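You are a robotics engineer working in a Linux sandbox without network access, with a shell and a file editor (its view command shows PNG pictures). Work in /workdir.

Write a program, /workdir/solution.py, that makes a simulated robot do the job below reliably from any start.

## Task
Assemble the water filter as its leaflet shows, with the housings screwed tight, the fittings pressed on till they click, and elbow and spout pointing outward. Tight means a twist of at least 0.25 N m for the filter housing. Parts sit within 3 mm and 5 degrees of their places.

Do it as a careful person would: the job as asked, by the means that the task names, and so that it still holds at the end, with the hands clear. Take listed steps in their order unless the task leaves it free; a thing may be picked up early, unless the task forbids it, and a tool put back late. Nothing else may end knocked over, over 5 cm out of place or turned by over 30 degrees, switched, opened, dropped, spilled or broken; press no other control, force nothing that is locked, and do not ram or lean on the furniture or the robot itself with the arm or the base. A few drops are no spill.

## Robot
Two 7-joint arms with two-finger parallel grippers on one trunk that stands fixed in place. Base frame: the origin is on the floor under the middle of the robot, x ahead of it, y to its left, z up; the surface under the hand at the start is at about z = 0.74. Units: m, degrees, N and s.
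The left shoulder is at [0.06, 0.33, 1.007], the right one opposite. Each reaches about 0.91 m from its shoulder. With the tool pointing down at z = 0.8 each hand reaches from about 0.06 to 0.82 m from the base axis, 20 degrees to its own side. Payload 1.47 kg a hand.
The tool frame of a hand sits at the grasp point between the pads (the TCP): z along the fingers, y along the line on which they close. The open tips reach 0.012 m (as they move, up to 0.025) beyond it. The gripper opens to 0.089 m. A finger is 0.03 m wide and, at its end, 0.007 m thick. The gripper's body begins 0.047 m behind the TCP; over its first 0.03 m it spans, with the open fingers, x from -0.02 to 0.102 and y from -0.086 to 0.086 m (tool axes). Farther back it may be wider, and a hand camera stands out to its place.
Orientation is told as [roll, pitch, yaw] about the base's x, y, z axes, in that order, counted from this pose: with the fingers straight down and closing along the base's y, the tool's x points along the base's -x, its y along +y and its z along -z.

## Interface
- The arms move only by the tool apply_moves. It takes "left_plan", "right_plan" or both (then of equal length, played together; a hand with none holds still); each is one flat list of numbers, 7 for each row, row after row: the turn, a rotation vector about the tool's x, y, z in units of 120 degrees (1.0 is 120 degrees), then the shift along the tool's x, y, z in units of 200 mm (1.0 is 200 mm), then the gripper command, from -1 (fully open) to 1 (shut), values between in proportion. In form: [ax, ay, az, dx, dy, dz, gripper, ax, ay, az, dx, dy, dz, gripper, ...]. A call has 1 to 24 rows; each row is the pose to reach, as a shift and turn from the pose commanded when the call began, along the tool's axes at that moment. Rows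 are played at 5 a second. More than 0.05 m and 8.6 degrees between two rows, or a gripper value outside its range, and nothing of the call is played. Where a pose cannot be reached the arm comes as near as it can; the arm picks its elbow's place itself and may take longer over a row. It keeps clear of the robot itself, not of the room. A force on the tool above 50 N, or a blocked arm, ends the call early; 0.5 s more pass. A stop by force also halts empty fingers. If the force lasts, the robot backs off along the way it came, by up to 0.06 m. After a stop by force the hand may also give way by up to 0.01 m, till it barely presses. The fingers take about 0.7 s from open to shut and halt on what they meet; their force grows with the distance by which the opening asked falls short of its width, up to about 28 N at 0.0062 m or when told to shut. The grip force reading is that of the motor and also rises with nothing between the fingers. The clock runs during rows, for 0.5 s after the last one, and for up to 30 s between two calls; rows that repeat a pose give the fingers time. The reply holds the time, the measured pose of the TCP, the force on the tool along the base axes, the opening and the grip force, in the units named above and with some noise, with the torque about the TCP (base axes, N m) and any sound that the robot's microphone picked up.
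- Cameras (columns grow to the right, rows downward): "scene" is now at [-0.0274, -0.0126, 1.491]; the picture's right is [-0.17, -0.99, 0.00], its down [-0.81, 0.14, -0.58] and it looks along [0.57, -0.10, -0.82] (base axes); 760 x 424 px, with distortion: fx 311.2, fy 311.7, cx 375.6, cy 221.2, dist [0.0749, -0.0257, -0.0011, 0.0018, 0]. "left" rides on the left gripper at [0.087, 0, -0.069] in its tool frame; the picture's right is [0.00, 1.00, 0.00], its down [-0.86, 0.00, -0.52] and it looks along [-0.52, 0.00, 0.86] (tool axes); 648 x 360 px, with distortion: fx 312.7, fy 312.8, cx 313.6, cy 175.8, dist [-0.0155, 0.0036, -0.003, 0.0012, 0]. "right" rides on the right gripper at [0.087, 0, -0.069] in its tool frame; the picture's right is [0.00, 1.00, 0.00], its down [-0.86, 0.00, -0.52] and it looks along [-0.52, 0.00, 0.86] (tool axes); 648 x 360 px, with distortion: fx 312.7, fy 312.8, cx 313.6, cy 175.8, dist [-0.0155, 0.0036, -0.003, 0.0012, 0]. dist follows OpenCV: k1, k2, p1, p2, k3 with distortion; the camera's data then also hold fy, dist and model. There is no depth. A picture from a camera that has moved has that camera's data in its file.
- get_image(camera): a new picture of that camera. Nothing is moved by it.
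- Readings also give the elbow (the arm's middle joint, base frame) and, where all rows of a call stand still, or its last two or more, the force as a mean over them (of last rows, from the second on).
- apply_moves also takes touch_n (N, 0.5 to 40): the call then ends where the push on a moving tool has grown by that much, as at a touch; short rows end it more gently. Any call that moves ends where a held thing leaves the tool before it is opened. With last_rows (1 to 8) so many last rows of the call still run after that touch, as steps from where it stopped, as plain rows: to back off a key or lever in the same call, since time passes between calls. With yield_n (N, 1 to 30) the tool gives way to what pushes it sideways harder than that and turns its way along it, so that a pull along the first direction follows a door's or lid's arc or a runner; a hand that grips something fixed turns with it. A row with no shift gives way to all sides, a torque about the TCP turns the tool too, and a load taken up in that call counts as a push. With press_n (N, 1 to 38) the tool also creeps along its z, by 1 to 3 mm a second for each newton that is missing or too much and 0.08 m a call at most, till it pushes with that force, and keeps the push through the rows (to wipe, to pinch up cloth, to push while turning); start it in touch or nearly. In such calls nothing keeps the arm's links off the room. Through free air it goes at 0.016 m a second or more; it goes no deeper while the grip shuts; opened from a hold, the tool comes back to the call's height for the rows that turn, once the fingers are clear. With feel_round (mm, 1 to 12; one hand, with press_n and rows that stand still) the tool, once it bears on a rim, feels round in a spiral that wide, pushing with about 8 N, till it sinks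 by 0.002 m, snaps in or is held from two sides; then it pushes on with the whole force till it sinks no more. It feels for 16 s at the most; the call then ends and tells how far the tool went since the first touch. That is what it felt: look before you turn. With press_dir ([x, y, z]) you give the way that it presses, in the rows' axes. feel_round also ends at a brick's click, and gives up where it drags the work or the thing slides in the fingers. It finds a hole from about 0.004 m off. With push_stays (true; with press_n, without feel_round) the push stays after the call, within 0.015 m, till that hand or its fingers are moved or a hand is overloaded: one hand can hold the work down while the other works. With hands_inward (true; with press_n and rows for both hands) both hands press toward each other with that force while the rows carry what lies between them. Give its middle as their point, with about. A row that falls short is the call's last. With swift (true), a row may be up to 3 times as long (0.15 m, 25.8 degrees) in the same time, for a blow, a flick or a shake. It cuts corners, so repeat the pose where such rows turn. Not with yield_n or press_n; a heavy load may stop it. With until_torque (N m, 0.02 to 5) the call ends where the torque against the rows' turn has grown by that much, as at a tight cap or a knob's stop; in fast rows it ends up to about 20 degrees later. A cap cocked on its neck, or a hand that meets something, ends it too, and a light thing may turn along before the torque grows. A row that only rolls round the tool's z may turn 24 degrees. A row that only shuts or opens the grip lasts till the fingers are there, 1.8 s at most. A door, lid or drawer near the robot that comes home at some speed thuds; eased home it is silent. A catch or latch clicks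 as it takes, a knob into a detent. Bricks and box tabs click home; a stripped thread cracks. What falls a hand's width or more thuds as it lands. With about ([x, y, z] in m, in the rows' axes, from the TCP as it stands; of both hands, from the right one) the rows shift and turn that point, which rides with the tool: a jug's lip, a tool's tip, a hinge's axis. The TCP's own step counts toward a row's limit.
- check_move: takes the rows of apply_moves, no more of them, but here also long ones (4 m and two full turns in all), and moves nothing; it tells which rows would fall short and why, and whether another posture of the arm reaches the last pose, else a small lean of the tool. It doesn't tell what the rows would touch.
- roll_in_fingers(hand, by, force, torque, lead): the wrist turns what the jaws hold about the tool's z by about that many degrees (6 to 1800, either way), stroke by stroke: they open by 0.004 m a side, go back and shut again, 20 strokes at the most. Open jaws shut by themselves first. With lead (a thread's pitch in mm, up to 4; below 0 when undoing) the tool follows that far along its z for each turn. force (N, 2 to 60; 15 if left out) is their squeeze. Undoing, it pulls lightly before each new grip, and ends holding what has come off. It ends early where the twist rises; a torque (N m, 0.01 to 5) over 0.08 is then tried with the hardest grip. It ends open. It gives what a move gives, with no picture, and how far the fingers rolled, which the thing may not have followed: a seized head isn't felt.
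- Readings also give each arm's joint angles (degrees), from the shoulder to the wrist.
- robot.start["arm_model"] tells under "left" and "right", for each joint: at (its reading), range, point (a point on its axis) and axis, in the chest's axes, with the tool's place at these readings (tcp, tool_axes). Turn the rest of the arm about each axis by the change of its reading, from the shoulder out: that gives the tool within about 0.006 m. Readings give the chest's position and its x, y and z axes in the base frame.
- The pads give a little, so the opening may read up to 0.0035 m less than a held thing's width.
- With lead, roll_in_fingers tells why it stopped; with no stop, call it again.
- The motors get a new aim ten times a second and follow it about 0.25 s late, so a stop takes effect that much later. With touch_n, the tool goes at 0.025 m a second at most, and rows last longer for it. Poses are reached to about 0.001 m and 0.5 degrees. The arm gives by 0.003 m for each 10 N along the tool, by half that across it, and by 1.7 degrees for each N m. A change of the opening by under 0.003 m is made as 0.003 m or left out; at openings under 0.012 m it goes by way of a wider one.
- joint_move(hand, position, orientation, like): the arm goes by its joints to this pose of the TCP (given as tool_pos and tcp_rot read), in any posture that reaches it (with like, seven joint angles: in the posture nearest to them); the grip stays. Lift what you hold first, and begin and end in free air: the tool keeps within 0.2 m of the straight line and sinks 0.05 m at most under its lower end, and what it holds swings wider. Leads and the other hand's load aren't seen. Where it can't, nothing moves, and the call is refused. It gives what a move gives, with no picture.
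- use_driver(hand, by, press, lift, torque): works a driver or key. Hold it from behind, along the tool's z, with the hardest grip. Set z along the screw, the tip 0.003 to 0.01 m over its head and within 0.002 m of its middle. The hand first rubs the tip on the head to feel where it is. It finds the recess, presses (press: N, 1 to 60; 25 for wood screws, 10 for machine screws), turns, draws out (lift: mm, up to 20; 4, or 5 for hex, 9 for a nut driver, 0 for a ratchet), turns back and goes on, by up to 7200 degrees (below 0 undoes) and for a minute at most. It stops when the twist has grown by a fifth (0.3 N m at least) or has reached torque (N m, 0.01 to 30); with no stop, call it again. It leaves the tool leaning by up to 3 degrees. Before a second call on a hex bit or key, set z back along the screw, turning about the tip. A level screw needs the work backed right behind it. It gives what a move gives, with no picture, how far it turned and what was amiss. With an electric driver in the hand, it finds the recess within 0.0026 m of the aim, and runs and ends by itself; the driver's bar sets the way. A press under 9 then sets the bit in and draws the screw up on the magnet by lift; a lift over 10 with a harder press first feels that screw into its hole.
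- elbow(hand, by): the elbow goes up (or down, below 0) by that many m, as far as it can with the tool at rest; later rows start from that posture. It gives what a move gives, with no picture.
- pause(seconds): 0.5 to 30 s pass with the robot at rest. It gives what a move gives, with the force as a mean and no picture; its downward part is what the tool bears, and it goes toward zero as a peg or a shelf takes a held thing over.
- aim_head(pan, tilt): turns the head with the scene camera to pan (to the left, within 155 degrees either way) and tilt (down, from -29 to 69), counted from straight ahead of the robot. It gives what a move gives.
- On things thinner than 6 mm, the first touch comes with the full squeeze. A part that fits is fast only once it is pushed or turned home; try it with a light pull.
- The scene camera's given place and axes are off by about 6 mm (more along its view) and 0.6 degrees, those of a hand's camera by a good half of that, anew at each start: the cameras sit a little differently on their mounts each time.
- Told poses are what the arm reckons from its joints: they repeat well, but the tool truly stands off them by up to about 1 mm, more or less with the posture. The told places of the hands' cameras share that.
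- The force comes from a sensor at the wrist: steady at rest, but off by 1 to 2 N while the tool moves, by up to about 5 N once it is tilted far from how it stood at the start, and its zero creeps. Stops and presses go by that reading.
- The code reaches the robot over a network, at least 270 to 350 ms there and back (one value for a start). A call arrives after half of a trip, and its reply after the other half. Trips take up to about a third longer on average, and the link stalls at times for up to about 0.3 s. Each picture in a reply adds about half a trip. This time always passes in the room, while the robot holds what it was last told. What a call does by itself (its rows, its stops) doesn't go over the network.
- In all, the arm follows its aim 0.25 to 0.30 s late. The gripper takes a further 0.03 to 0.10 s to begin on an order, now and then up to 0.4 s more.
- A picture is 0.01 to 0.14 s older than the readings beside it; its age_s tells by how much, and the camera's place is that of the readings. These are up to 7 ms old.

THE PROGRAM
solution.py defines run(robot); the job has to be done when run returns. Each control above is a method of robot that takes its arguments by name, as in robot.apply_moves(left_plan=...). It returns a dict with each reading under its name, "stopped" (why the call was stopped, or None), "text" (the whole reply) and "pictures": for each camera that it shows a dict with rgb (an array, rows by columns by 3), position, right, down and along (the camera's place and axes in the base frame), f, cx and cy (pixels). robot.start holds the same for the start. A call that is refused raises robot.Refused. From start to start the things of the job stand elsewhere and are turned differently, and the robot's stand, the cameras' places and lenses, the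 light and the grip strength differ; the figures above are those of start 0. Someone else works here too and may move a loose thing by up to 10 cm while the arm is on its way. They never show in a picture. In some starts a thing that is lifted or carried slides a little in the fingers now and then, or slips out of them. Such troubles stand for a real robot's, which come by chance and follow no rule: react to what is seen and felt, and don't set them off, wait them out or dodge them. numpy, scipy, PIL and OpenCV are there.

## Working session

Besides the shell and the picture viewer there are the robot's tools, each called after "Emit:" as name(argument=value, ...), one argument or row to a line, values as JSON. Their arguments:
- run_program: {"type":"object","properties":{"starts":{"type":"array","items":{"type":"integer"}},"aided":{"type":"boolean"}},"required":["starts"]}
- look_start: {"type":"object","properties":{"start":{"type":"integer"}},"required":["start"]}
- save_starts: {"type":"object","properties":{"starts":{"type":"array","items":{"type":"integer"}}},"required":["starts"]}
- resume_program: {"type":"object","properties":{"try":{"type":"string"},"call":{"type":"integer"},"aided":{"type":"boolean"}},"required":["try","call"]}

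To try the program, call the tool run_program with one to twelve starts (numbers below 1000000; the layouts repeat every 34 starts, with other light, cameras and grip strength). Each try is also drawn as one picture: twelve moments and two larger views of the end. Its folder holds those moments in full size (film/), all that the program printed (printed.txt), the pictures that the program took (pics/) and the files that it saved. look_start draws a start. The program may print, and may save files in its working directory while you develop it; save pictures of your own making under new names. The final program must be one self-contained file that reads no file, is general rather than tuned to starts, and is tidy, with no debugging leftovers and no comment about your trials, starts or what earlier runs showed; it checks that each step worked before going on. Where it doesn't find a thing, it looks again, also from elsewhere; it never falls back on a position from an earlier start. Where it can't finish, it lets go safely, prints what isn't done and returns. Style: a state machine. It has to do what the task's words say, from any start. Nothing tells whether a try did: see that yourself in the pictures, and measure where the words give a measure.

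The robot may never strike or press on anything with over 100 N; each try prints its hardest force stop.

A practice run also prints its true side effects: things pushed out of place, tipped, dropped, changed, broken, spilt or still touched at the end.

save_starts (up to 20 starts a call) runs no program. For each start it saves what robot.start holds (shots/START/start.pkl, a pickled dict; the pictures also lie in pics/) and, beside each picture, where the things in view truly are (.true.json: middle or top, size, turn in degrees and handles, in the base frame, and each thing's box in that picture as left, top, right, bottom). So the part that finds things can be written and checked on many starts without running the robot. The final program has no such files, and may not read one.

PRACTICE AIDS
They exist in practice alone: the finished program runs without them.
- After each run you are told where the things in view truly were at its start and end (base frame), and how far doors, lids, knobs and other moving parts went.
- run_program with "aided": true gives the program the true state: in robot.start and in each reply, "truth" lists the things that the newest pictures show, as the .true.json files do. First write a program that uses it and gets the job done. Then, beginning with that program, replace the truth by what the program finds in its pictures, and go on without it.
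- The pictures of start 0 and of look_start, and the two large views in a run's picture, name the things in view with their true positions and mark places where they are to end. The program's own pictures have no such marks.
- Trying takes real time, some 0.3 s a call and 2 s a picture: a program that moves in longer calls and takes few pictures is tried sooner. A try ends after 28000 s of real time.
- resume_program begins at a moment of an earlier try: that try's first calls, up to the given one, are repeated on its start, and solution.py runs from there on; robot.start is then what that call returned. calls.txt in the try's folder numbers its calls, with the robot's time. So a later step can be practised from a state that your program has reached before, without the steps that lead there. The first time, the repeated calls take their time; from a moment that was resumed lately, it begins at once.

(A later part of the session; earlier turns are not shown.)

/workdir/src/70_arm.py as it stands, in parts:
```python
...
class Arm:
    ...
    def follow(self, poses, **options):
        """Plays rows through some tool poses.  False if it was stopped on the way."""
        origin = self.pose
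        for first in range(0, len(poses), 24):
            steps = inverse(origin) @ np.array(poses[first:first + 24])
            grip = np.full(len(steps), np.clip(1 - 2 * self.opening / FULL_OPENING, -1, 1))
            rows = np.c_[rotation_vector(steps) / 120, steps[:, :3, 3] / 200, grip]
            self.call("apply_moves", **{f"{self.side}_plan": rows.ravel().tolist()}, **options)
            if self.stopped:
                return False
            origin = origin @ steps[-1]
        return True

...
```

Emit:
run_program(
  starts=[200,201,202,203,204,205,206,207,208,209,210,211],
)

```text
start 200: the program ran to its end; ended at 1613 s after 769 calls; force stops 0; side effects: none; picture: runs/028_start200/film.png
truly, at the start (base frame, m): filter base middle [0.569, 0.053, 0.771], turned -74.0 degrees; sealing ring middle [0.52, 0.442, 0.758], turned -90.0 degrees; sediment cartridge middle [0.686, 0.417, 0.798], turned -115.0 degrees; cartridge plug middle [0.576, 0.381, 0.762], turned 20.0 degrees; sealing ring middle [0.52, 0.355, 0.758], turned -90.0 degrees; carbon cartridge middle [0.416, 0.235, 0.79], turned 109.0 degrees; cartridge plug middle [0.675, 0.288, 0.763], turned 96.0 degrees; sealing ring middle [0.52, 0.268, 0.758], turned -90.0 degrees; resin cartridge middle [0.43, 0.453, 0.79], turned -14.0 degrees; cartridge plug middle [0.744, 0.084, 0.755], turned 36.0 degrees; filter housing middle [0.604, -0.437, 0.768], turned -128.0 degrees; filter housing middle [0.666, -0.283, 0.776], turned 169.0 degrees; filter housing middle [0.726, -0.426, 0.772], turned -88.0 degrees; inlet elbow middle [0.725, -0.341, 0.757], turned 154.0 degrees; pressure gauge middle [0.531, -0.253, 0.765], turned 95.0 degrees; flow knob middle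 [0.76, -0.073, 0.752], turned 25.0 degrees
truly, at the end (base frame, m): filter base middle [0.564, 0.052, 0.771], turned -73.0 degrees; sealing ring middle [0.57, 0.144, 0.778], turned -101.0 degrees; sediment cartridge middle [0.57, 0.144, 0.826], turned -163.0 degrees; cartridge plug middle [0.57, 0.144, 0.879], turned -166.0 degrees; sealing ring middle [0.594, 0.061, 0.778], turned -89.0 degrees; carbon cartridge middle [0.595, 0.061, 0.826], turned 50.0 degrees; cartridge plug middle [0.62, -0.022, 0.879], turned 109.0 degrees; sealing ring middle [0.62, -0.022, 0.778], turned -78.0 degrees; resin cartridge middle [0.619, -0.022, 0.826], turned -131.0 degrees; cartridge plug middle [0.595, 0.061, 0.879], turned 4.0 degrees; filter housing middle [0.594, 0.061, 0.843], turned -172.0 degrees; filter housing middle [0.619, -0.022, 0.843], turned -156.0 degrees; filter housing middle [0.569, 0.144, 0.843], turned 78.0 degrees; inlet elbow middle [0.482, 0.149, 0.792], turned -72.0 degrees; pressure gauge middle [0.504, 0.076, 0.793], turned 166.0 degrees; flow knob middle [0.526, 0.004, 0.788], turned 56.0 degrees
While in 'check': the plug is not seen where it was put
The filter is assembled.

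start 201: the program ran to its end; ended at 1470 s after 689 calls; force stops 0; side effects: none; picture: runs/028_start201/film.png
truly, at the start (base frame, m): filter base middle [0.57, 0.005, 0.771], turned -90.0 degrees; sealing ring middle [0.47, 0.392, 0.758], turned -90.0 degrees; sediment cartridge middle [0.63, 0.308, 0.798], turned 67.0 degrees; cartridge plug middle [0.555, 0.375, 0.765], turned -90.0 degrees; sealing ring middle [0.47, 0.305, 0.758], turned -90.0 degrees; carbon cartridge middle [0.377, 0.33, 0.79], turned 46.0 degrees; cartridge plug middle [0.555, 0.305, 0.765], turned -90.0 degrees; sealing ring middle [0.47, 0.218, 0.758], turned -90.0 degrees; resin cartridge middle [0.428, 0.049, 0.79], turned 2.0 degrees; cartridge plug middle [0.677, 0.16, 0.755], turned 176.0 degrees; filter housing middle [0.547, -0.455, 0.772], turned -90.0 degrees; filter housing middle [0.65, -0.295, 0.81], turned -90.0 degrees; filter housing middle [0.719, -0.168, 0.772], turned -17.0 degrees; inlet elbow middle [0.642, -0.411, 0.755], turned 30.0 degrees; pressure gauge middle [0.465, -0.295, 0.765], turned -90.0 degrees; flow knob middle [0.452, -0.042, 0.752], turned -151.0 degrees
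truly, at the end (base frame, m): filter base middle [0.566, 0.006, 0.771], turned -90.0 degrees; sealing ring middle [0.598, 0.094, 0.778], turned -95.0 degrees; sediment cartridge middle [0.598, 0.094, 0.826], turned 33.0 degrees; cartridge plug middle [0.598, 0.093, 0.879], turned -148.0 degrees; sealing ring middle [0.599, -0.081, 0.778], turned -67.0 degrees; carbon cartridge middle [0.598, 0.006, 0.826], turned -31.0 degrees; cartridge plug middle [0.598, 0.006, 0.879], turned -102.0 degrees; sealing ring middle [0.598, 0.006, 0.778], turned -163.0 degrees; resin cartridge middle [0.598, -0.081, 0.826], turned 0.0 degrees; cartridge plug middle [0.598, -0.081, 0.879], turned 39.0 degrees; filter housing middle [0.598, 0.093, 0.843], turned 143.0 degrees; filter housing middle [0.598, 0.006, 0.843], turned -85.0 degrees; filter housing middle [0.598, -0.081, 0.843], turned -109.0 degrees; inlet elbow middle [0.516, 0.123, 0.792], turned -91.0 degrees; pressure gauge middle [0.516, 0.046, 0.793], turned -58.0 degrees; flow knob middle [0.516, -0.029, 0.788], turned 133.0 degrees
The filter is assembled.

start 202: the program ran to its end; ended at 1835 s after 853 calls; force stops 0; side effects: none; picture: runs/028_start202/film.png
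truly, at the start (base frame, m): filter base middle [0.548, -0.072, 0.771], turned -148.0 degrees; sealing ring middle [0.47, 0.292, 0.758], turned -90.0 degrees; sediment cartridge middle [0.661, 0.187, 0.798], turned -1.0 degrees; cartridge plug middle [0.555, 0.275, 0.765], turned -90.0 degrees; sealing ring middle [0.47, 0.205, 0.758], turned -90.0 degrees; carbon cartridge middle [0.593, 0.389, 0.758], turned 1.0 degrees; cartridge plug middle [0.555, 0.205, 0.765], turned -90.0 degrees; sealing ring middle [0.47, 0.118, 0.758], turned -90.0 degrees; resin cartridge middle [0.506, 0.412, 0.79], turned -163.0 degrees; cartridge plug middle [0.39, 0.112, 0.755], turned 132.0 degrees; filter housing middle [0.676, -0.307, 0.775], turned 0.0 degrees; filter housing middle [0.543, -0.328, 0.776], turned -53.0 degrees; filter housing middle [0.518, -0.564, 0.768], turned -114.0 degrees; inlet elbow middle [0.544, -0.615, 0.749], turned -59.0 degrees; pressure gauge middle [0.663, -0.39, 0.765], turned 26.0 degrees; flow knob middle [0.76, -0.543, 0.752], turned 159.0 degrees
truly, at the end (base frame, m): filter base middle [0.548, -0.073, 0.771], turned -149.0 degrees; sealing ring middle [0.49, -0.145, 0.778], turned -84.0 degrees; sediment cartridge middle [0.639, -0.055, 0.826], turned -10.0 degrees; cartridge plug middle [0.491, -0.145, 0.879], turned -96.0 degrees; sealing ring middle [0.564, -0.1, 0.778], turned -163.0 degrees; carbon cartridge middle [0.564, -0.1, 0.826], turned -17.0 degrees; cartridge plug middle [0.565, -0.1, 0.879], turned -123.0 degrees; sealing ring middle [0.638, -0.056, 0.778], turned -126.0 degrees; resin cartridge middle [0.49, -0.145, 0.826], turned 84.0 degrees; cartridge plug middle [0.639, -0.055, 0.879], turned 68.0 degrees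; filter housing middle [0.564, -0.1, 0.843], turned -114.0 degrees; filter housing middle [0.639, -0.055, 0.843], turned -85.0 degrees; filter housing middle [0.49, -0.145, 0.843], turned 133.0 degrees; inlet elbow middle [0.622, 0.03, 0.792], turned -148.0 degrees; pressure gauge middle [0.556, -0.009, 0.793], turned -176.0 degrees; flow knob middle [0.492, -0.048, 0.788], turned 173.0 degrees
The filter is assembled.

start 203: the program ran to its end; ended at 1477 s after 708 calls; force stops 0; side effects: none; picture: runs/028_start203/film.png
truly, at the start (base frame, m): filter base middle [0.652, 0.012, 0.771], turned -90.0 degrees; sealing ring middle [0.52, 0.392, 0.758], turned -90.0 degrees; sediment cartridge middle [0.717, 0.238, 0.798], turned 88.0 degrees; cartridge plug middle [0.653, 0.362, 0.763], turned -118.0 degrees; sealing ring middle [0.52, 0.305, 0.758], turned -90.0 degrees; carbon cartridge middle [0.605, 0.193, 0.798], turned -40.0 degrees; cartridge plug middle [0.643, 0.292, 0.762], turned 124.0 degrees; sealing ring middle [0.52, 0.218, 0.758], turned -90.0 degrees; resin cartridge middle [0.766, 0.464, 0.79], turned 168.0 degrees; cartridge plug middle [0.51, -0.1, 0.755], turned 96.0 degrees; filter housing middle [0.486, -0.429, 0.768], turned -53.0 degrees; filter housing middle [0.688, -0.306, 0.776], turned -64.0 degrees; filter housing middle [0.706, -0.442, 0.772], turned -93.0 degrees; inlet elbow middle [0.486, 0.098, 0.749], turned -73.0 degrees; pressure gauge middle [0.6, -0.209, 0.765], turned -59.0 degrees; flow knob middle [0.577, -0.369, 0.76], turned -126.0 degrees
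truly, at the end (base frame, m): filter base middle [0.651, 0.012, 0.771], turned -90.0 degrees; sealing ring middle [0.684, 0.098, 0.778], turned -117.0 degrees; sediment cartridge middle [0.683, 0.098, 0.826], turned 72.0 degrees; cartridge plug middle [0.683, 0.099, 0.879], turned -127.0 degrees; sealing ring middle [0.682, -0.076, 0.778], turned 39.0 degrees; carbon cartridge middle [0.683, 0.012, 0.826], turned -24.0 degrees; cartridge plug middle [0.683, -0.075, 0.879], turned 74.0 degrees; sealing ring middle [0.683, 0.012, 0.778], turned -63.0 degrees; resin cartridge middle [0.683, -0.076, 0.826], turned 79.0 degrees; cartridge plug middle [0.683, 0.012, 0.879], turned 20.0 degrees; filter housing middle [0.682, -0.075, 0.843], turned -131.0 degrees; filter housing middle [0.683, 0.012, 0.843], turned -129.0 degrees; filter housing middle [0.684, 0.099, 0.843], turned 157.0 degrees; inlet elbow middle [0.602, 0.129, 0.792], turned -91.0 degrees; pressure gauge middle [0.601, 0.052, 0.793], turned -31.0 degrees; flow knob middle [0.601, -0.023, 0.788], turned -129.0 degrees
The filter is assembled.

start 204: the program ran to its end; ended at 1396 s after 673 calls; force stops 0; side effects: none; picture: runs/028_start204/film.png
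truly, at the start (base frame, m): filter base middle [0.512, -0.115, 0.771], turned 22.0 degrees; sealing ring middle [0.42, 0.292, 0.758], turned -90.0 degrees; sediment cartridge middle [0.619, 0.226, 0.798], turned 162.0 degrees; cartridge plug middle [0.505, 0.275, 0.765], turned -90.0 degrees; sealing ring middle [0.42, 0.205, 0.758], turned -90.0 degrees; carbon cartridge middle [0.457, 0.407, 0.79], turned 21.0 degrees; cartridge plug middle [0.534, 0.133, 0.762], turned 118.0 degrees; sealing ring middle [0.42, 0.118, 0.758], turned -90.0 degrees; resin cartridge middle [0.342, 0.102, 0.79], turned -43.0 degrees; cartridge plug middle [0.591, 0.049, 0.755], turned -43.0 degrees; filter housing middle [0.622, -0.308, 0.776], turned 0.0 degrees; filter housing middle [0.524, -0.341, 0.776], turned -31.0 degrees; filter housing middle [0.534, -0.544, 0.773], turned -90.0 degrees; inlet elbow middle [0.338, -0.341, 0.749], turned 3.0 degrees; pressure gauge middle [0.547, -0.414, 0.765], turned 29.0 degrees; flow knob middle [0.451, -0.475, 0.76], turned -90.0 degrees
truly, at the end (base frame, m): filter base middle [0.509, -0.112, 0.771], turned 22.0 degrees; sealing ring middle [0.417, -0.115, 0.778], turned -128.0 degrees; sediment cartridge middle [0.417, -0.115, 0.826], turned 93.0 degrees; cartridge plug middle [0.417, -0.115, 0.879], turned -103.0 degrees; sealing ring middle [0.497, -0.083, 0.778], turned -70.0 degrees; carbon cartridge middle [0.498, -0.082, 0.826], turned -5.0 degrees; cartridge plug middle [0.498, -0.082, 0.879], turned 88.0 degrees; sealing ring middle [0.578, -0.051, 0.778], turned -122.0 degrees; resin cartridge middle [0.578, -0.051, 0.826], turned -90.0 degrees; cartridge plug middle [0.578, -0.05, 0.879], turned -30.0 degrees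; filter housing middle [0.498, -0.083, 0.843], turned -110.0 degrees; filter housing middle [0.579, -0.051, 0.843], turned 147.0 degrees; filter housing middle [0.417, -0.115, 0.843], turned -122.0 degrees; inlet elbow middle [0.419, -0.202, 0.792], turned 23.0 degrees; pressure gauge middle [0.491, -0.174, 0.793], turned 8.0 degrees; flow knob middle [0.56, -0.146, 0.788], turned -43.0 degrees
The filter is assembled.

start 205: the program ran to its end; ended at 1733 s after 787 calls; force stops 0; side effects: none; picture: runs/028_start205/film.png
truly, at the start (base frame, m): filter base middle [0.613, -0.049, 0.771], turned 97.0 degrees; sealing ring middle [0.47, 0.342, 0.758], turned -90.0 degrees; sediment cartridge middle [0.663, 0.262, 0.798], turned -78.0 degrees; cartridge plug middle [0.555, 0.325, 0.765], turned -90.0 degrees; sealing ring middle [0.47, 0.255, 0.758], turned -90.0 degrees; carbon cartridge middle [0.383, 0.224, 0.79], turned -171.0 degrees; cartridge plug middle [0.555, 0.255, 0.765], turned -90.0 degrees; sealing ring middle [0.47, 0.168, 0.758], turned -90.0 degrees; resin cartridge middle [0.762, 0.328, 0.79], turned 176.0 degrees; cartridge plug middle [0.681, 0.143, 0.763], turned -38.0 degrees; filter housing middle [0.748, -0.622, 0.768], turned 113.0 degrees; filter housing middle [0.641, -0.347, 0.776], turned -143.0 degrees; filter housing middle [0.545, -0.51, 0.772], turned -91.0 degrees; inlet elbow middle [0.45, -0.462, 0.756], turned -11.0 degrees; pressure gauge middle [0.486, -0.323, 0.765], turned 46.0 degrees; flow knob middle [0.421, -0.107, 0.752], turned 36.0 degrees
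truly, at the end (base frame, m): filter base middle [0.61, -0.049, 0.771], turned 96.0 degrees; sealing ring middle [0.588, -0.139, 0.778], turned -23.0 degrees; sediment cartridge middle [0.588, -0.138, 0.826], turned -89.0 degrees; cartridge plug middle [0.578, -0.052, 0.879], turned -123.0 degrees; sealing ring middle [0.579, -0.052, 0.778], turned -171.0 degrees; carbon cartridge middle [0.578, -0.053, 0.826], turned 134.0 degrees; cartridge plug middle [0.569, 0.035, 0.879], turned -113.0 degrees; sealing ring middle [0.569, 0.034, 0.778], turned -129.0 degrees; resin cartridge middle [0.569, 0.034, 0.826], turned 164.0 degrees; cartridge plug middle [0.589, -0.138, 0.879], turned -51.0 degrees; filter housing middle [0.588, -0.139, 0.843], turned 131.0 degrees; filter housing middle [0.569, 0.034, 0.843], turned -167.0 degrees; filter housing middle [0.578, -0.052, 0.843], turned -173.0 degrees; inlet elbow middle [0.673, -0.16, 0.792], turned 96.0 degrees; pressure gauge middle [0.664, -0.083, 0.793], turned 46.0 degrees; flow knob middle [0.656, -0.009, 0.788], turned 113.0 degrees
While in 'reach': things near the knob are not where they were
The filter is assembled.

start 206: the program ran to its end; ended at 1902 s after 853 calls; force stops 0; side effects: none; picture: runs/028_start206/film.png
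truly, at the start (base frame, m): filter base middle [0.672, 0.004, 0.771], turned -2.0 degrees; sealing ring middle [0.62, 0.392, 0.758], turned -90.0 degrees; sediment cartridge middle [0.795, 0.305, 0.798], turned -90.0 degrees; cartridge plug middle [0.705, 0.375, 0.765], turned -90.0 degrees; sealing ring middle [0.62, 0.305, 0.758], turned -90.0 degrees; carbon cartridge middle [0.748, 0.218, 0.798], turned 167.0 degrees; cartridge plug middle [0.705, 0.305, 0.765], turned -90.0 degrees; sealing ring middle [0.62, 0.218, 0.758], turned -90.0 degrees; resin cartridge middle [0.577, 0.139, 0.79], turned 42.0 degrees; cartridge plug middle [0.695, 0.44, 0.755], turned -156.0 degrees; filter housing middle [0.846, -0.194, 0.775], turned 0.0 degrees; filter housing middle [0.726, -0.232, 0.776], turned 90.0 degrees; filter housing middle [0.612, -0.466, 0.768], turned -17.0 degrees; inlet elbow middle [0.838, -0.123, 0.749], turned 172.0 degrees; pressure gauge middle [0.643, -0.286, 0.765], turned -108.0 degrees; flow knob middle [0.551, -0.294, 0.752], turned 147.0 degrees
truly, at the end (base frame, m): filter base middle [0.668, 0.006, 0.771], turned -2.0 degrees; sealing ring middle [0.582, 0.041, 0.778], turned -96.0 degrees; sediment cartridge middle [0.583, 0.041, 0.826], turned -98.0 degrees; cartridge plug middle [0.67, 0.039, 0.879], turned -59.0 degrees; sealing ring middle [0.67, 0.039, 0.778], turned -32.0 degrees; carbon cartridge middle [0.67, 0.038, 0.826], turned 141.0 degrees; cartridge plug middle [0.757, 0.035, 0.879], turned -73.0 degrees; sealing ring middle [0.756, 0.036, 0.778], turned 124.0 degrees; resin cartridge middle [0.757, 0.035, 0.826], turned -49.0 degrees; cartridge plug middle [0.583, 0.041, 0.879], turned -167.0 degrees; filter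 housing middle [0.669, 0.038, 0.843], turned -85.0 degrees; filter housing middle [0.582, 0.041, 0.843], turned 153.0 degrees; filter housing middle [0.756, 0.035, 0.843], turned -118.0 degrees; inlet elbow middle [0.55, -0.04, 0.792], turned -3.0 degrees; pressure gauge middle [0.627, -0.042, 0.793], turned -135.0 degrees; flow knob middle [0.702, -0.045, 0.788], turned 33.0 degrees
While in 'insert': the sediment stops 10 mm over its place
While in 'carry': the held thing left the tool
Not done: spout (stage 7)

start 207: the program ran to its end; ended at 1563 s after 742 calls; force stops 0; side effects: none; picture: runs/028_start207/film.png
truly, at the start (base frame, m): filter base middle [0.485, 0.034, 0.771], turned 172.0 degrees; sealing ring middle [0.42, 0.392, 0.758], turned -90.0 degrees; sediment cartridge middle [0.577, 0.291, 0.798], turned -123.0 degrees; cartridge plug middle [0.536, 0.368, 0.762], turned 144.0 degrees; sealing ring middle [0.42, 0.305, 0.758], turned -90.0 degrees; carbon cartridge middle [0.384, 0.497, 0.79], turned -44.0 degrees; cartridge plug middle [0.505, 0.305, 0.765], turned -90.0 degrees; sealing ring middle [0.42, 0.218, 0.758], turned -90.0 degrees; resin cartridge middle [0.34, 0.257, 0.79], turned -5.0 degrees; cartridge plug middle [0.662, 0.205, 0.755], turned -54.0 degrees; filter housing middle [0.316, -0.374, 0.77], turned 180.0 degrees; filter housing middle [0.594, -0.285, 0.776], turned -2.0 degrees; filter housing middle [0.466, -0.119, 0.772], turned 106.0 degrees; inlet elbow middle [0.583, -0.456, 0.749], turned -49.0 degrees; pressure gauge middle [0.439, -0.347, 0.765], turned -30.0 degrees; flow knob middle [0.398, -0.132, 0.752], turned -130.0 degrees
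truly, at the end (base frame, m): filter base middle [0.484, 0.034, 0.771], turned 172.0 degrees; sealing ring middle [0.393, 0.014, 0.778], turned -84.0 degrees; sediment cartridge middle [0.567, -0.01, 0.826], turned 178.0 degrees; cartridge plug middle [0.481, 0.002, 0.879], turned 85.0 degrees; sealing ring middle [0.48, 0.002, 0.778], turned -148.0 degrees; carbon cartridge middle [0.48, 0.002, 0.826], turned -171.0 degrees; cartridge plug middle [0.567, -0.009, 0.879], turned -157.0 degrees; sealing ring middle [0.566, -0.01, 0.778], turned -85.0 degrees; resin cartridge middle [0.393, 0.014, 0.826], turned -61.0 degrees; cartridge plug middle [0.393, 0.013, 0.879], turned -114.0 degrees; filter housing middle [0.394, 0.014, 0.843], turned -152.0 degrees; filter housing middle [0.48, 0.002, 0.843], turned -108.0 degrees; filter housing middle [0.566, -0.01, 0.843], turned -79.0 degrees; inlet elbow middle [0.607, 0.067, 0.792], turned 172.0 degrees; pressure gauge middle [0.531, 0.078, 0.793], turned -141.0 degrees; flow knob middle [0.456, 0.088, 0.788], turned -165.0 degrees
The filter is assembled.

start 208: the program ran to its end; ended at 1390 s after 678 calls; force stops 0; side effects: none; picture: runs/028_start208/film.png
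truly, at the start (base frame, m): filter base middle [0.637, 0.022, 0.771], turned -90.0 degrees; sealing ring middle [0.52, 0.392, 0.758], turned -90.0 degrees; sediment cartridge middle [0.675, 0.286, 0.798], turned -126.0 degrees; cartridge plug middle [0.574, 0.38, 0.762], turned 98.0 degrees; sealing ring middle [0.52, 0.305, 0.758], turned -90.0 degrees; carbon cartridge middle [0.799, 0.165, 0.787], turned 115.0 degrees; cartridge plug middle [0.688, 0.37, 0.763], turned -8.0 degrees; sealing ring middle [0.52, 0.218, 0.758], turned -90.0 degrees; resin cartridge middle [0.444, 0.427, 0.79], turned 159.0 degrees; cartridge plug middle [0.524, 0.466, 0.755], turned 104.0 degrees; filter housing middle [0.592, -0.201, 0.776], turned -56.0 degrees; filter housing middle [0.694, -0.284, 0.81], turned -95.0 degrees; filter housing middle [0.651, -0.467, 0.768], turned -96.0 degrees; inlet elbow middle [0.815, -0.412, 0.749], turned 167.0 degrees; pressure gauge middle [0.504, -0.243, 0.765], turned 78.0 degrees; flow knob middle [0.504, -0.091, 0.752], turned -158.0 degrees
truly, at the end (base frame, m): filter base middle [0.636, 0.023, 0.771], turned -91.0 degrees; sealing ring middle [0.67, 0.109, 0.778], turned -72.0 degrees; sediment cartridge middle [0.67, 0.108, 0.826], turned -159.0 degrees; cartridge plug middle [0.67, 0.109, 0.879], turned 64.0 degrees; sealing ring middle [0.665, -0.065, 0.778], turned 70.0 degrees; carbon cartridge middle [0.668, 0.022, 0.826], turned 173.0 degrees; cartridge plug middle [0.668, 0.022, 0.879], turned -118.0 degrees; sealing ring middle [0.667, 0.022, 0.778], turned -155.0 degrees; resin cartridge middle [0.665, -0.065, 0.826], turned -152.0 degrees; cartridge plug middle [0.666, -0.065, 0.879], turned -29.0 degrees;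 filter housing middle [0.666, -0.065, 0.843], turned -117.0 degrees; filter housing middle [0.668, 0.022, 0.843], turned -60.0 degrees; filter housing middle [0.67, 0.109, 0.843], turned 136.0 degrees; inlet elbow middle [0.589, 0.141, 0.792], turned -92.0 degrees; pressure gauge middle [0.587, 0.064, 0.793], turned 83.0 degrees; flow knob middle [0.585, -0.011, 0.788], turned -149.0 degrees
The filter is assembled.

start 209: the program ran to its end; ended at 1483 s after 705 calls; force stops 0; side effects: none; picture: runs/028_start209/film.png
truly, at the start (base frame, m): filter base middle [0.506, -0.186, 0.771], turned -91.0 degrees; sealing ring middle [0.42, 0.192, 0.758], turned -90.0 degrees; sediment cartridge middle [0.618, 0.119, 0.798], turned 115.0 degrees; cartridge plug middle [0.505, 0.175, 0.765], turned -90.0 degrees; sealing ring middle [0.42, 0.105, 0.758], turned -90.0 degrees; carbon cartridge middle [0.406, 0.285, 0.79], turned 120.0 degrees; cartridge plug middle [0.561, 0.081, 0.763], turned -88.0 degrees; sealing ring middle [0.42, 0.018, 0.758], turned -90.0 degrees; resin cartridge middle [0.564, 0.018, 0.798], turned 94.0 degrees; cartridge plug middle [0.633, 0.258, 0.755], turned 142.0 degrees; filter housing middle [0.642, -0.659, 0.768], turned 49.0 degrees; filter housing middle [0.61, -0.496, 0.81], turned -92.0 degrees; filter housing middle [0.631, -0.233, 0.768], turned -114.0 degrees; inlet elbow middle [0.386, -0.16, 0.749], turned -134.0 degrees; pressure gauge middle [0.426, -0.522, 0.765], turned -145.0 degrees; flow knob middle [0.357, -0.408, 0.752], turned -131.0 degrees
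truly, at the end (base frame, m): filter base middle [0.503, -0.186, 0.771], turned -90.0 degrees; sealing ring middle [0.534, -0.273, 0.778], turned -131.0 degrees; sediment cartridge middle [0.536, -0.099, 0.826], turned 79.0 degrees; cartridge plug middle [0.535, -0.185, 0.879], turned -157.0 degrees; sealing ring middle [0.535, -0.186, 0.778], turned -136.0 degrees; carbon cartridge middle [0.534, -0.186, 0.826], turned 105.0 degrees; cartridge plug middle [0.537, -0.099, 0.879], turned -125.0 degrees; sealing ring middle [0.535, -0.099, 0.778], turned -112.0 degrees; resin cartridge middle [0.534, -0.273, 0.826], turned 46.0 degrees; cartridge plug middle [0.534, -0.272, 0.879], turned 36.0 degrees; filter housing middle [0.534, -0.273, 0.843], turned -151.0 degrees; filter housing middle [0.535, -0.186, 0.843], turned -87.0 degrees; filter housing middle [0.536, -0.099, 0.843], turned 95.0 degrees; inlet elbow middle [0.454, -0.068, 0.792], turned -90.0 degrees; pressure gauge middle [0.453, -0.145, 0.793], turned -116.0 degrees; flow knob middle [0.453, -0.22, 0.788], turned -13.0 degrees
While in 'grasp': the fingers closed to 0 mm on the knob
While in 'reach': things near the knob are not where they were
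While in 'carry': the right hand met something on its way
The filter is assembled.

start 210: the program ran to its end; ended at 1549 s after 740 calls; force stops 0; side effects: none; picture: runs/028_start210/film.png
truly, at the start (base frame, m): filter base middle [0.628, 0.009, 0.771], turned -90.0 degrees; sealing ring middle [0.518, 0.377, 0.758], turned -81.0 degrees; sediment cartridge middle [0.709, 0.339, 0.798], turned 178.0 degrees; cartridge plug middle [0.575, 0.36, 0.762], turned 156.0 degrees; sealing ring middle [0.531, 0.291, 0.758], turned -81.0 degrees; carbon cartridge middle [0.444, 0.008, 0.79], turned 112.0 degrees; cartridge plug middle [0.615, 0.304, 0.765], turned -81.0 degrees; sealing ring middle [0.544, 0.205, 0.758], turned -81.0 degrees; resin cartridge middle [0.75, 0.21, 0.798], turned -86.0 degrees; cartridge plug middle [0.743, -0.005, 0.755], turned 166.0 degrees; filter housing middle [0.76, -0.376, 0.774], turned 0.0 degrees; filter housing middle [0.619, -0.245, 0.776], turned 87.0 degrees; filter housing middle [0.599, -0.561, 0.768], turned 128.0 degrees; inlet elbow middle [0.463, -0.188, 0.751], turned 74.0 degrees; pressure gauge middle [0.696, -0.229, 0.765], turned 87.0 degrees; flow knob middle [0.439, -0.27, 0.752], turned -85.0 degrees
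truly, at the end (base frame, m): filter base middle [0.624, 0.008, 0.771], turned -91.0 degrees; sealing ring middle [0.657, 0.094, 0.778], turned -105.0 degrees; sediment cartridge middle [0.657, 0.094, 0.826], turned 164.0 degrees; cartridge plug middle [0.655, -0.08, 0.879], turned -118.0 degrees; sealing ring middle [0.655, -0.08, 0.778], turned 78.0 degrees; carbon cartridge middle [0.655, 0.008, 0.826], turned 152.0 degrees; cartridge plug middle [0.656, 0.008, 0.879], turned 114.0 degrees; sealing ring middle [0.655, 0.008, 0.778], turned -68.0 degrees; resin cartridge middle [0.655, -0.08, 0.826], turned -112.0 degrees; cartridge plug middle [0.657, 0.093, 0.879], turned 170.0 degrees; filter housing middle [0.655, -0.079, 0.843], turned -144.0 degrees; filter housing middle [0.656, 0.008, 0.843], turned -162.0 degrees; filter housing middle [0.657, 0.095, 0.843], turned -85.0 degrees; inlet elbow middle [0.575, 0.125, 0.792], turned -91.0 degrees; pressure gauge middle [0.574, 0.048, 0.793], turned 102.0 degrees; flow knob middle [0.573, -0.027, 0.788], turned -159.0 degrees
The filter is assembled.

start 211: the program ran to its end; ended at 1492 s after 702 calls; force stops 0; side effects: none; picture: runs/028_start211/film.png
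truly, at the start (base frame, m): filter base middle [0.526, -0.025, 0.771], turned 177.0 degrees; sealing ring middle [0.47, 0.342, 0.758], turned -90.0 degrees; sediment cartridge middle [0.605, 0.196, 0.798], turned 176.0 degrees; cartridge plug middle [0.668, 0.22, 0.763], turned -76.0 degrees; sealing ring middle [0.47, 0.255, 0.758], turned -90.0 degrees; carbon cartridge middle [0.652, 0.14, 0.798], turned -102.0 degrees; cartridge plug middle [0.589, 0.252, 0.763], turned -100.0 degrees; sealing ring middle [0.47, 0.168, 0.758], turned -90.0 degrees; resin cartridge middle [0.767, 0.338, 0.79], turned 44.0 degrees; cartridge plug middle [0.716, 0.076, 0.755], turned 40.0 degrees; filter housing middle [0.485, -0.506, 0.772], turned -100.0 degrees; filter housing middle [0.655, -0.347, 0.81], turned -90.0 degrees; filter housing middle [0.626, -0.431, 0.775], turned -79.0 degrees; inlet elbow middle [0.393, -0.148, 0.749], turned -157.0 degrees; pressure gauge middle [0.456, -0.305, 0.765], turned 85.0 degrees; flow knob middle [0.434, -0.177, 0.752], turned -43.0 degrees
truly, at the end (base frame, m): filter base middle [0.522, -0.029, 0.771], turned 174.0 degrees; sealing ring middle [0.432, -0.053, 0.778], turned -103.0 degrees; sediment cartridge middle [0.606, -0.069, 0.826], turned 119.0 degrees; cartridge plug middle [0.606, -0.07, 0.879], turned -118.0 degrees; sealing ring middle [0.519, -0.061, 0.778], turned -174.0 degrees; carbon cartridge middle [0.519, -0.06, 0.826], turned -134.0 degrees; cartridge plug middle [0.519, -0.061, 0.879], turned -159.0 degrees; sealing ring middle [0.605, -0.069, 0.778], turned -127.0 degrees; resin cartridge middle [0.432, -0.052, 0.826], turned 2.0 degrees; cartridge plug middle [0.433, -0.052, 0.879], turned 84.0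 degrees; filter housing middle [0.433, -0.053, 0.843], turned -112.0 degrees; filter housing middle [0.606, -0.069, 0.843], turned -59.0 degrees; filter housing middle [0.519, -0.061, 0.843], turned -105.0 degrees; inlet elbow middle [0.643, 0.01, 0.792], turned 176.0 degrees; pressure gauge middle [0.567, 0.017, 0.793], turned -115.0 degrees; flow knob middle [0.492, 0.024, 0.788], turned -16.0 degrees
While in 'grasp': the fingers closed to 0 mm on the plug
While in 'reach': things near the plug are not where they were
The filter is assembled.
```

View /workdir/runs/028_start206/film.png

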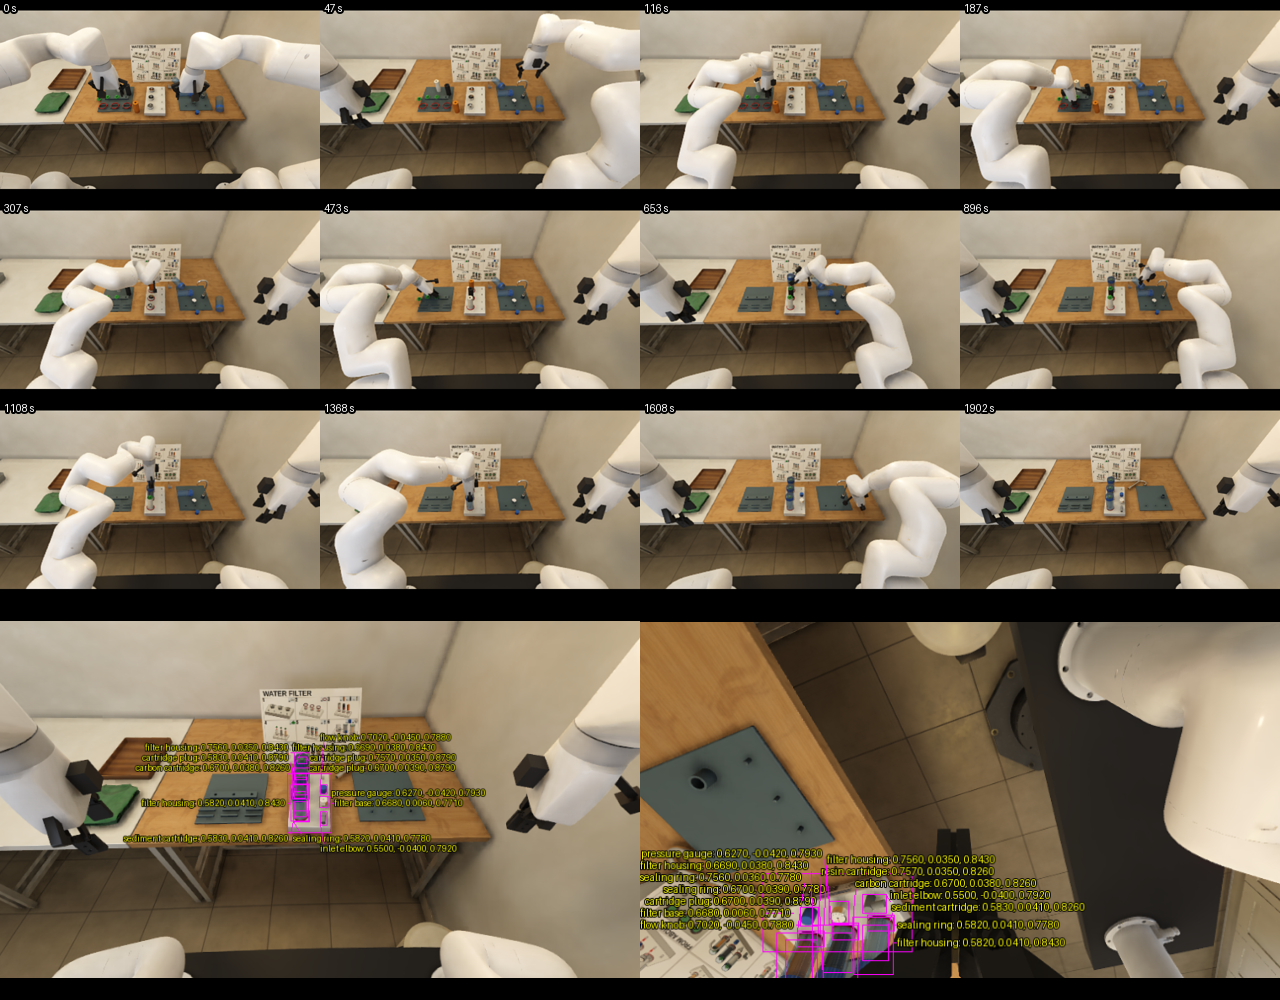

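```bash
cd /workdir && ls runs/028_start206/pics | tail -50 | tr '\n' ' '; ls runs/028_start206/film; grep -n "left the tool" runs/028_start206/calls.txt | cut -c1-300; tail -5 runs/028_start206/calls.txt | cut -c1-300
```

```text
815_right.json 815_right.png 819_right.json 819_right.png 830_right.json 830_right.png 836_right.json 836_right.png 851_right.json 851_right.png 854_right.json 854_right.png 857_right.json 857_right.png 860_right.json 860_right.png 864_right.json 864_right.png 867_right.json 867_right.png 870_right.json 870_right.png 873_right.json 873_right.png 876_right.json 876_right.png 880_right.json 880_right.png 883_right.json 883_right.png 886_right.json 886_right.png 889_right.json 889_right.png 892_right.json 892_right.png 895_right.json 895_right.png 899_left.json 899_left.png 902_left.json 902_left.png 905_left.json 905_left.png 909_right.json 909_right.png 912_right.json 912_right.png 915_right.json 915_right.png 00_0s.png
01_47s.png
02_116s.png
03_187s.png
04_307s.png
05_473s.png
06_653s.png
07_896s.png
08_1108s.png
09_1368s.png
10_1608s.png
11_1902s.png
847 1873.7 s get_image
848 1880.5 s joint_move
849 1881.8 s pause
850 1882.3 s get_image
851 1901.5 s joint_move
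```

```bash
cd /workdir && cat > /tmp/m.py <<'E'
import cv2,glob,numpy as np,sys
fs=sorted(glob.glob('/workdir/runs/028_start206/pics/*.png'))
fs=[f for f in fs if int(f.split('/')[-1][:3])>=836][:12]
ims=[cv2.putText(cv2.imread(f),f[-13:],(5,20),0,0.6,(0,255,255),2) for f in fs]
cv2.imwrite('/workdir/view/a.png',np.vstack([np.hstack(ims[i:i+3]) for i in range(0,12,3)]))
E
python /tmp/m.py; tail -85 runs/028_start206/calls.txt | tr '\n' ';' | sed 's/apply_moves/am/g; s/joint_move/jm/g; s/get_image/IMG/g; s/pause/p/g'
```

```text
767 1667.8 s p;768 1668.2 s IMG;769 1678.6 s jm;770 1680.0 s jm;771 1681.8 s am;772 1683.5 s am;773 1684.8 s p;774 1685.3 s IMG;775 1686.8 s am;776 1691.1 s am;777 1692.5 s am;778 1696.1 s am;779 1697.3 s jm;780 1699.5 s am;781 1702.4 s jm;782 1708.5 s am;783 1710.9 s am;784 1713.2 s p;785 1715.2 s jm;786 1716.5 s p;787 1716.9 s IMG;788 1720.7 s jm;789 1722.1 s p;790 1722.5 s IMG;791 1726.3 s jm;792 1727.8 s p;793 1728.2 s IMG;794 1738.8 s jm;795 1740.2 s p;796 1740.6 s IMG;797 1743.3 s jm;798 1745.9 s jm;799 1747.2 s p;800 1747.6 s IMG;801 1750.8 s jm;802 1752.3 s p;803 1752.6 s IMG;804 1763.3 s jm;805 1764.8 s p;806 1765.2 s IMG;807 1771.2 s jm;808 1772.6 s p;809 1773.0 s IMG;810 1779.4 s jm;811 1780.9 s p;812 1781.2 s IMG;813 1791.5 s jm;814 1792.8 s p;815 1793.3 s IMG;816 1796.3 s jm;817 1797.8 s p;818 1798.1 s IMG;819 1800.9 s jm;820 1802.3 s p;821 1802.6 s IMG;822 1810.3 s jm;823 1811.8 s p;824 1812.2 s IMG;825 1818.9 s jm;826 1820.4 s p;827 1821.0 s IMG;828 1822.4 s jm;829 1823.8 s p;830 1824.3 s IMG;831 1836.0 s jm;832 1839.6 s jm;833 1841.1 s p;834 1841.5 s IMG;835 1845.2 s jm;836 1846.8 s p;837 1847.1 s IMG;838 1850.4 s jm;839 1851.8 s p;840 1852.1 s IMG;841 1865.2 s jm;842 1868.2 s jm;843 1869.7 s p;844 1870.0 s IMG;845 1871.9 s jm;846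 1873.3 s p;847 1873.7 s IMG;848 1880.5 s jm;849 1881.8 s p;850 1882.3 s IMG;851 1901.5 s jm;
```

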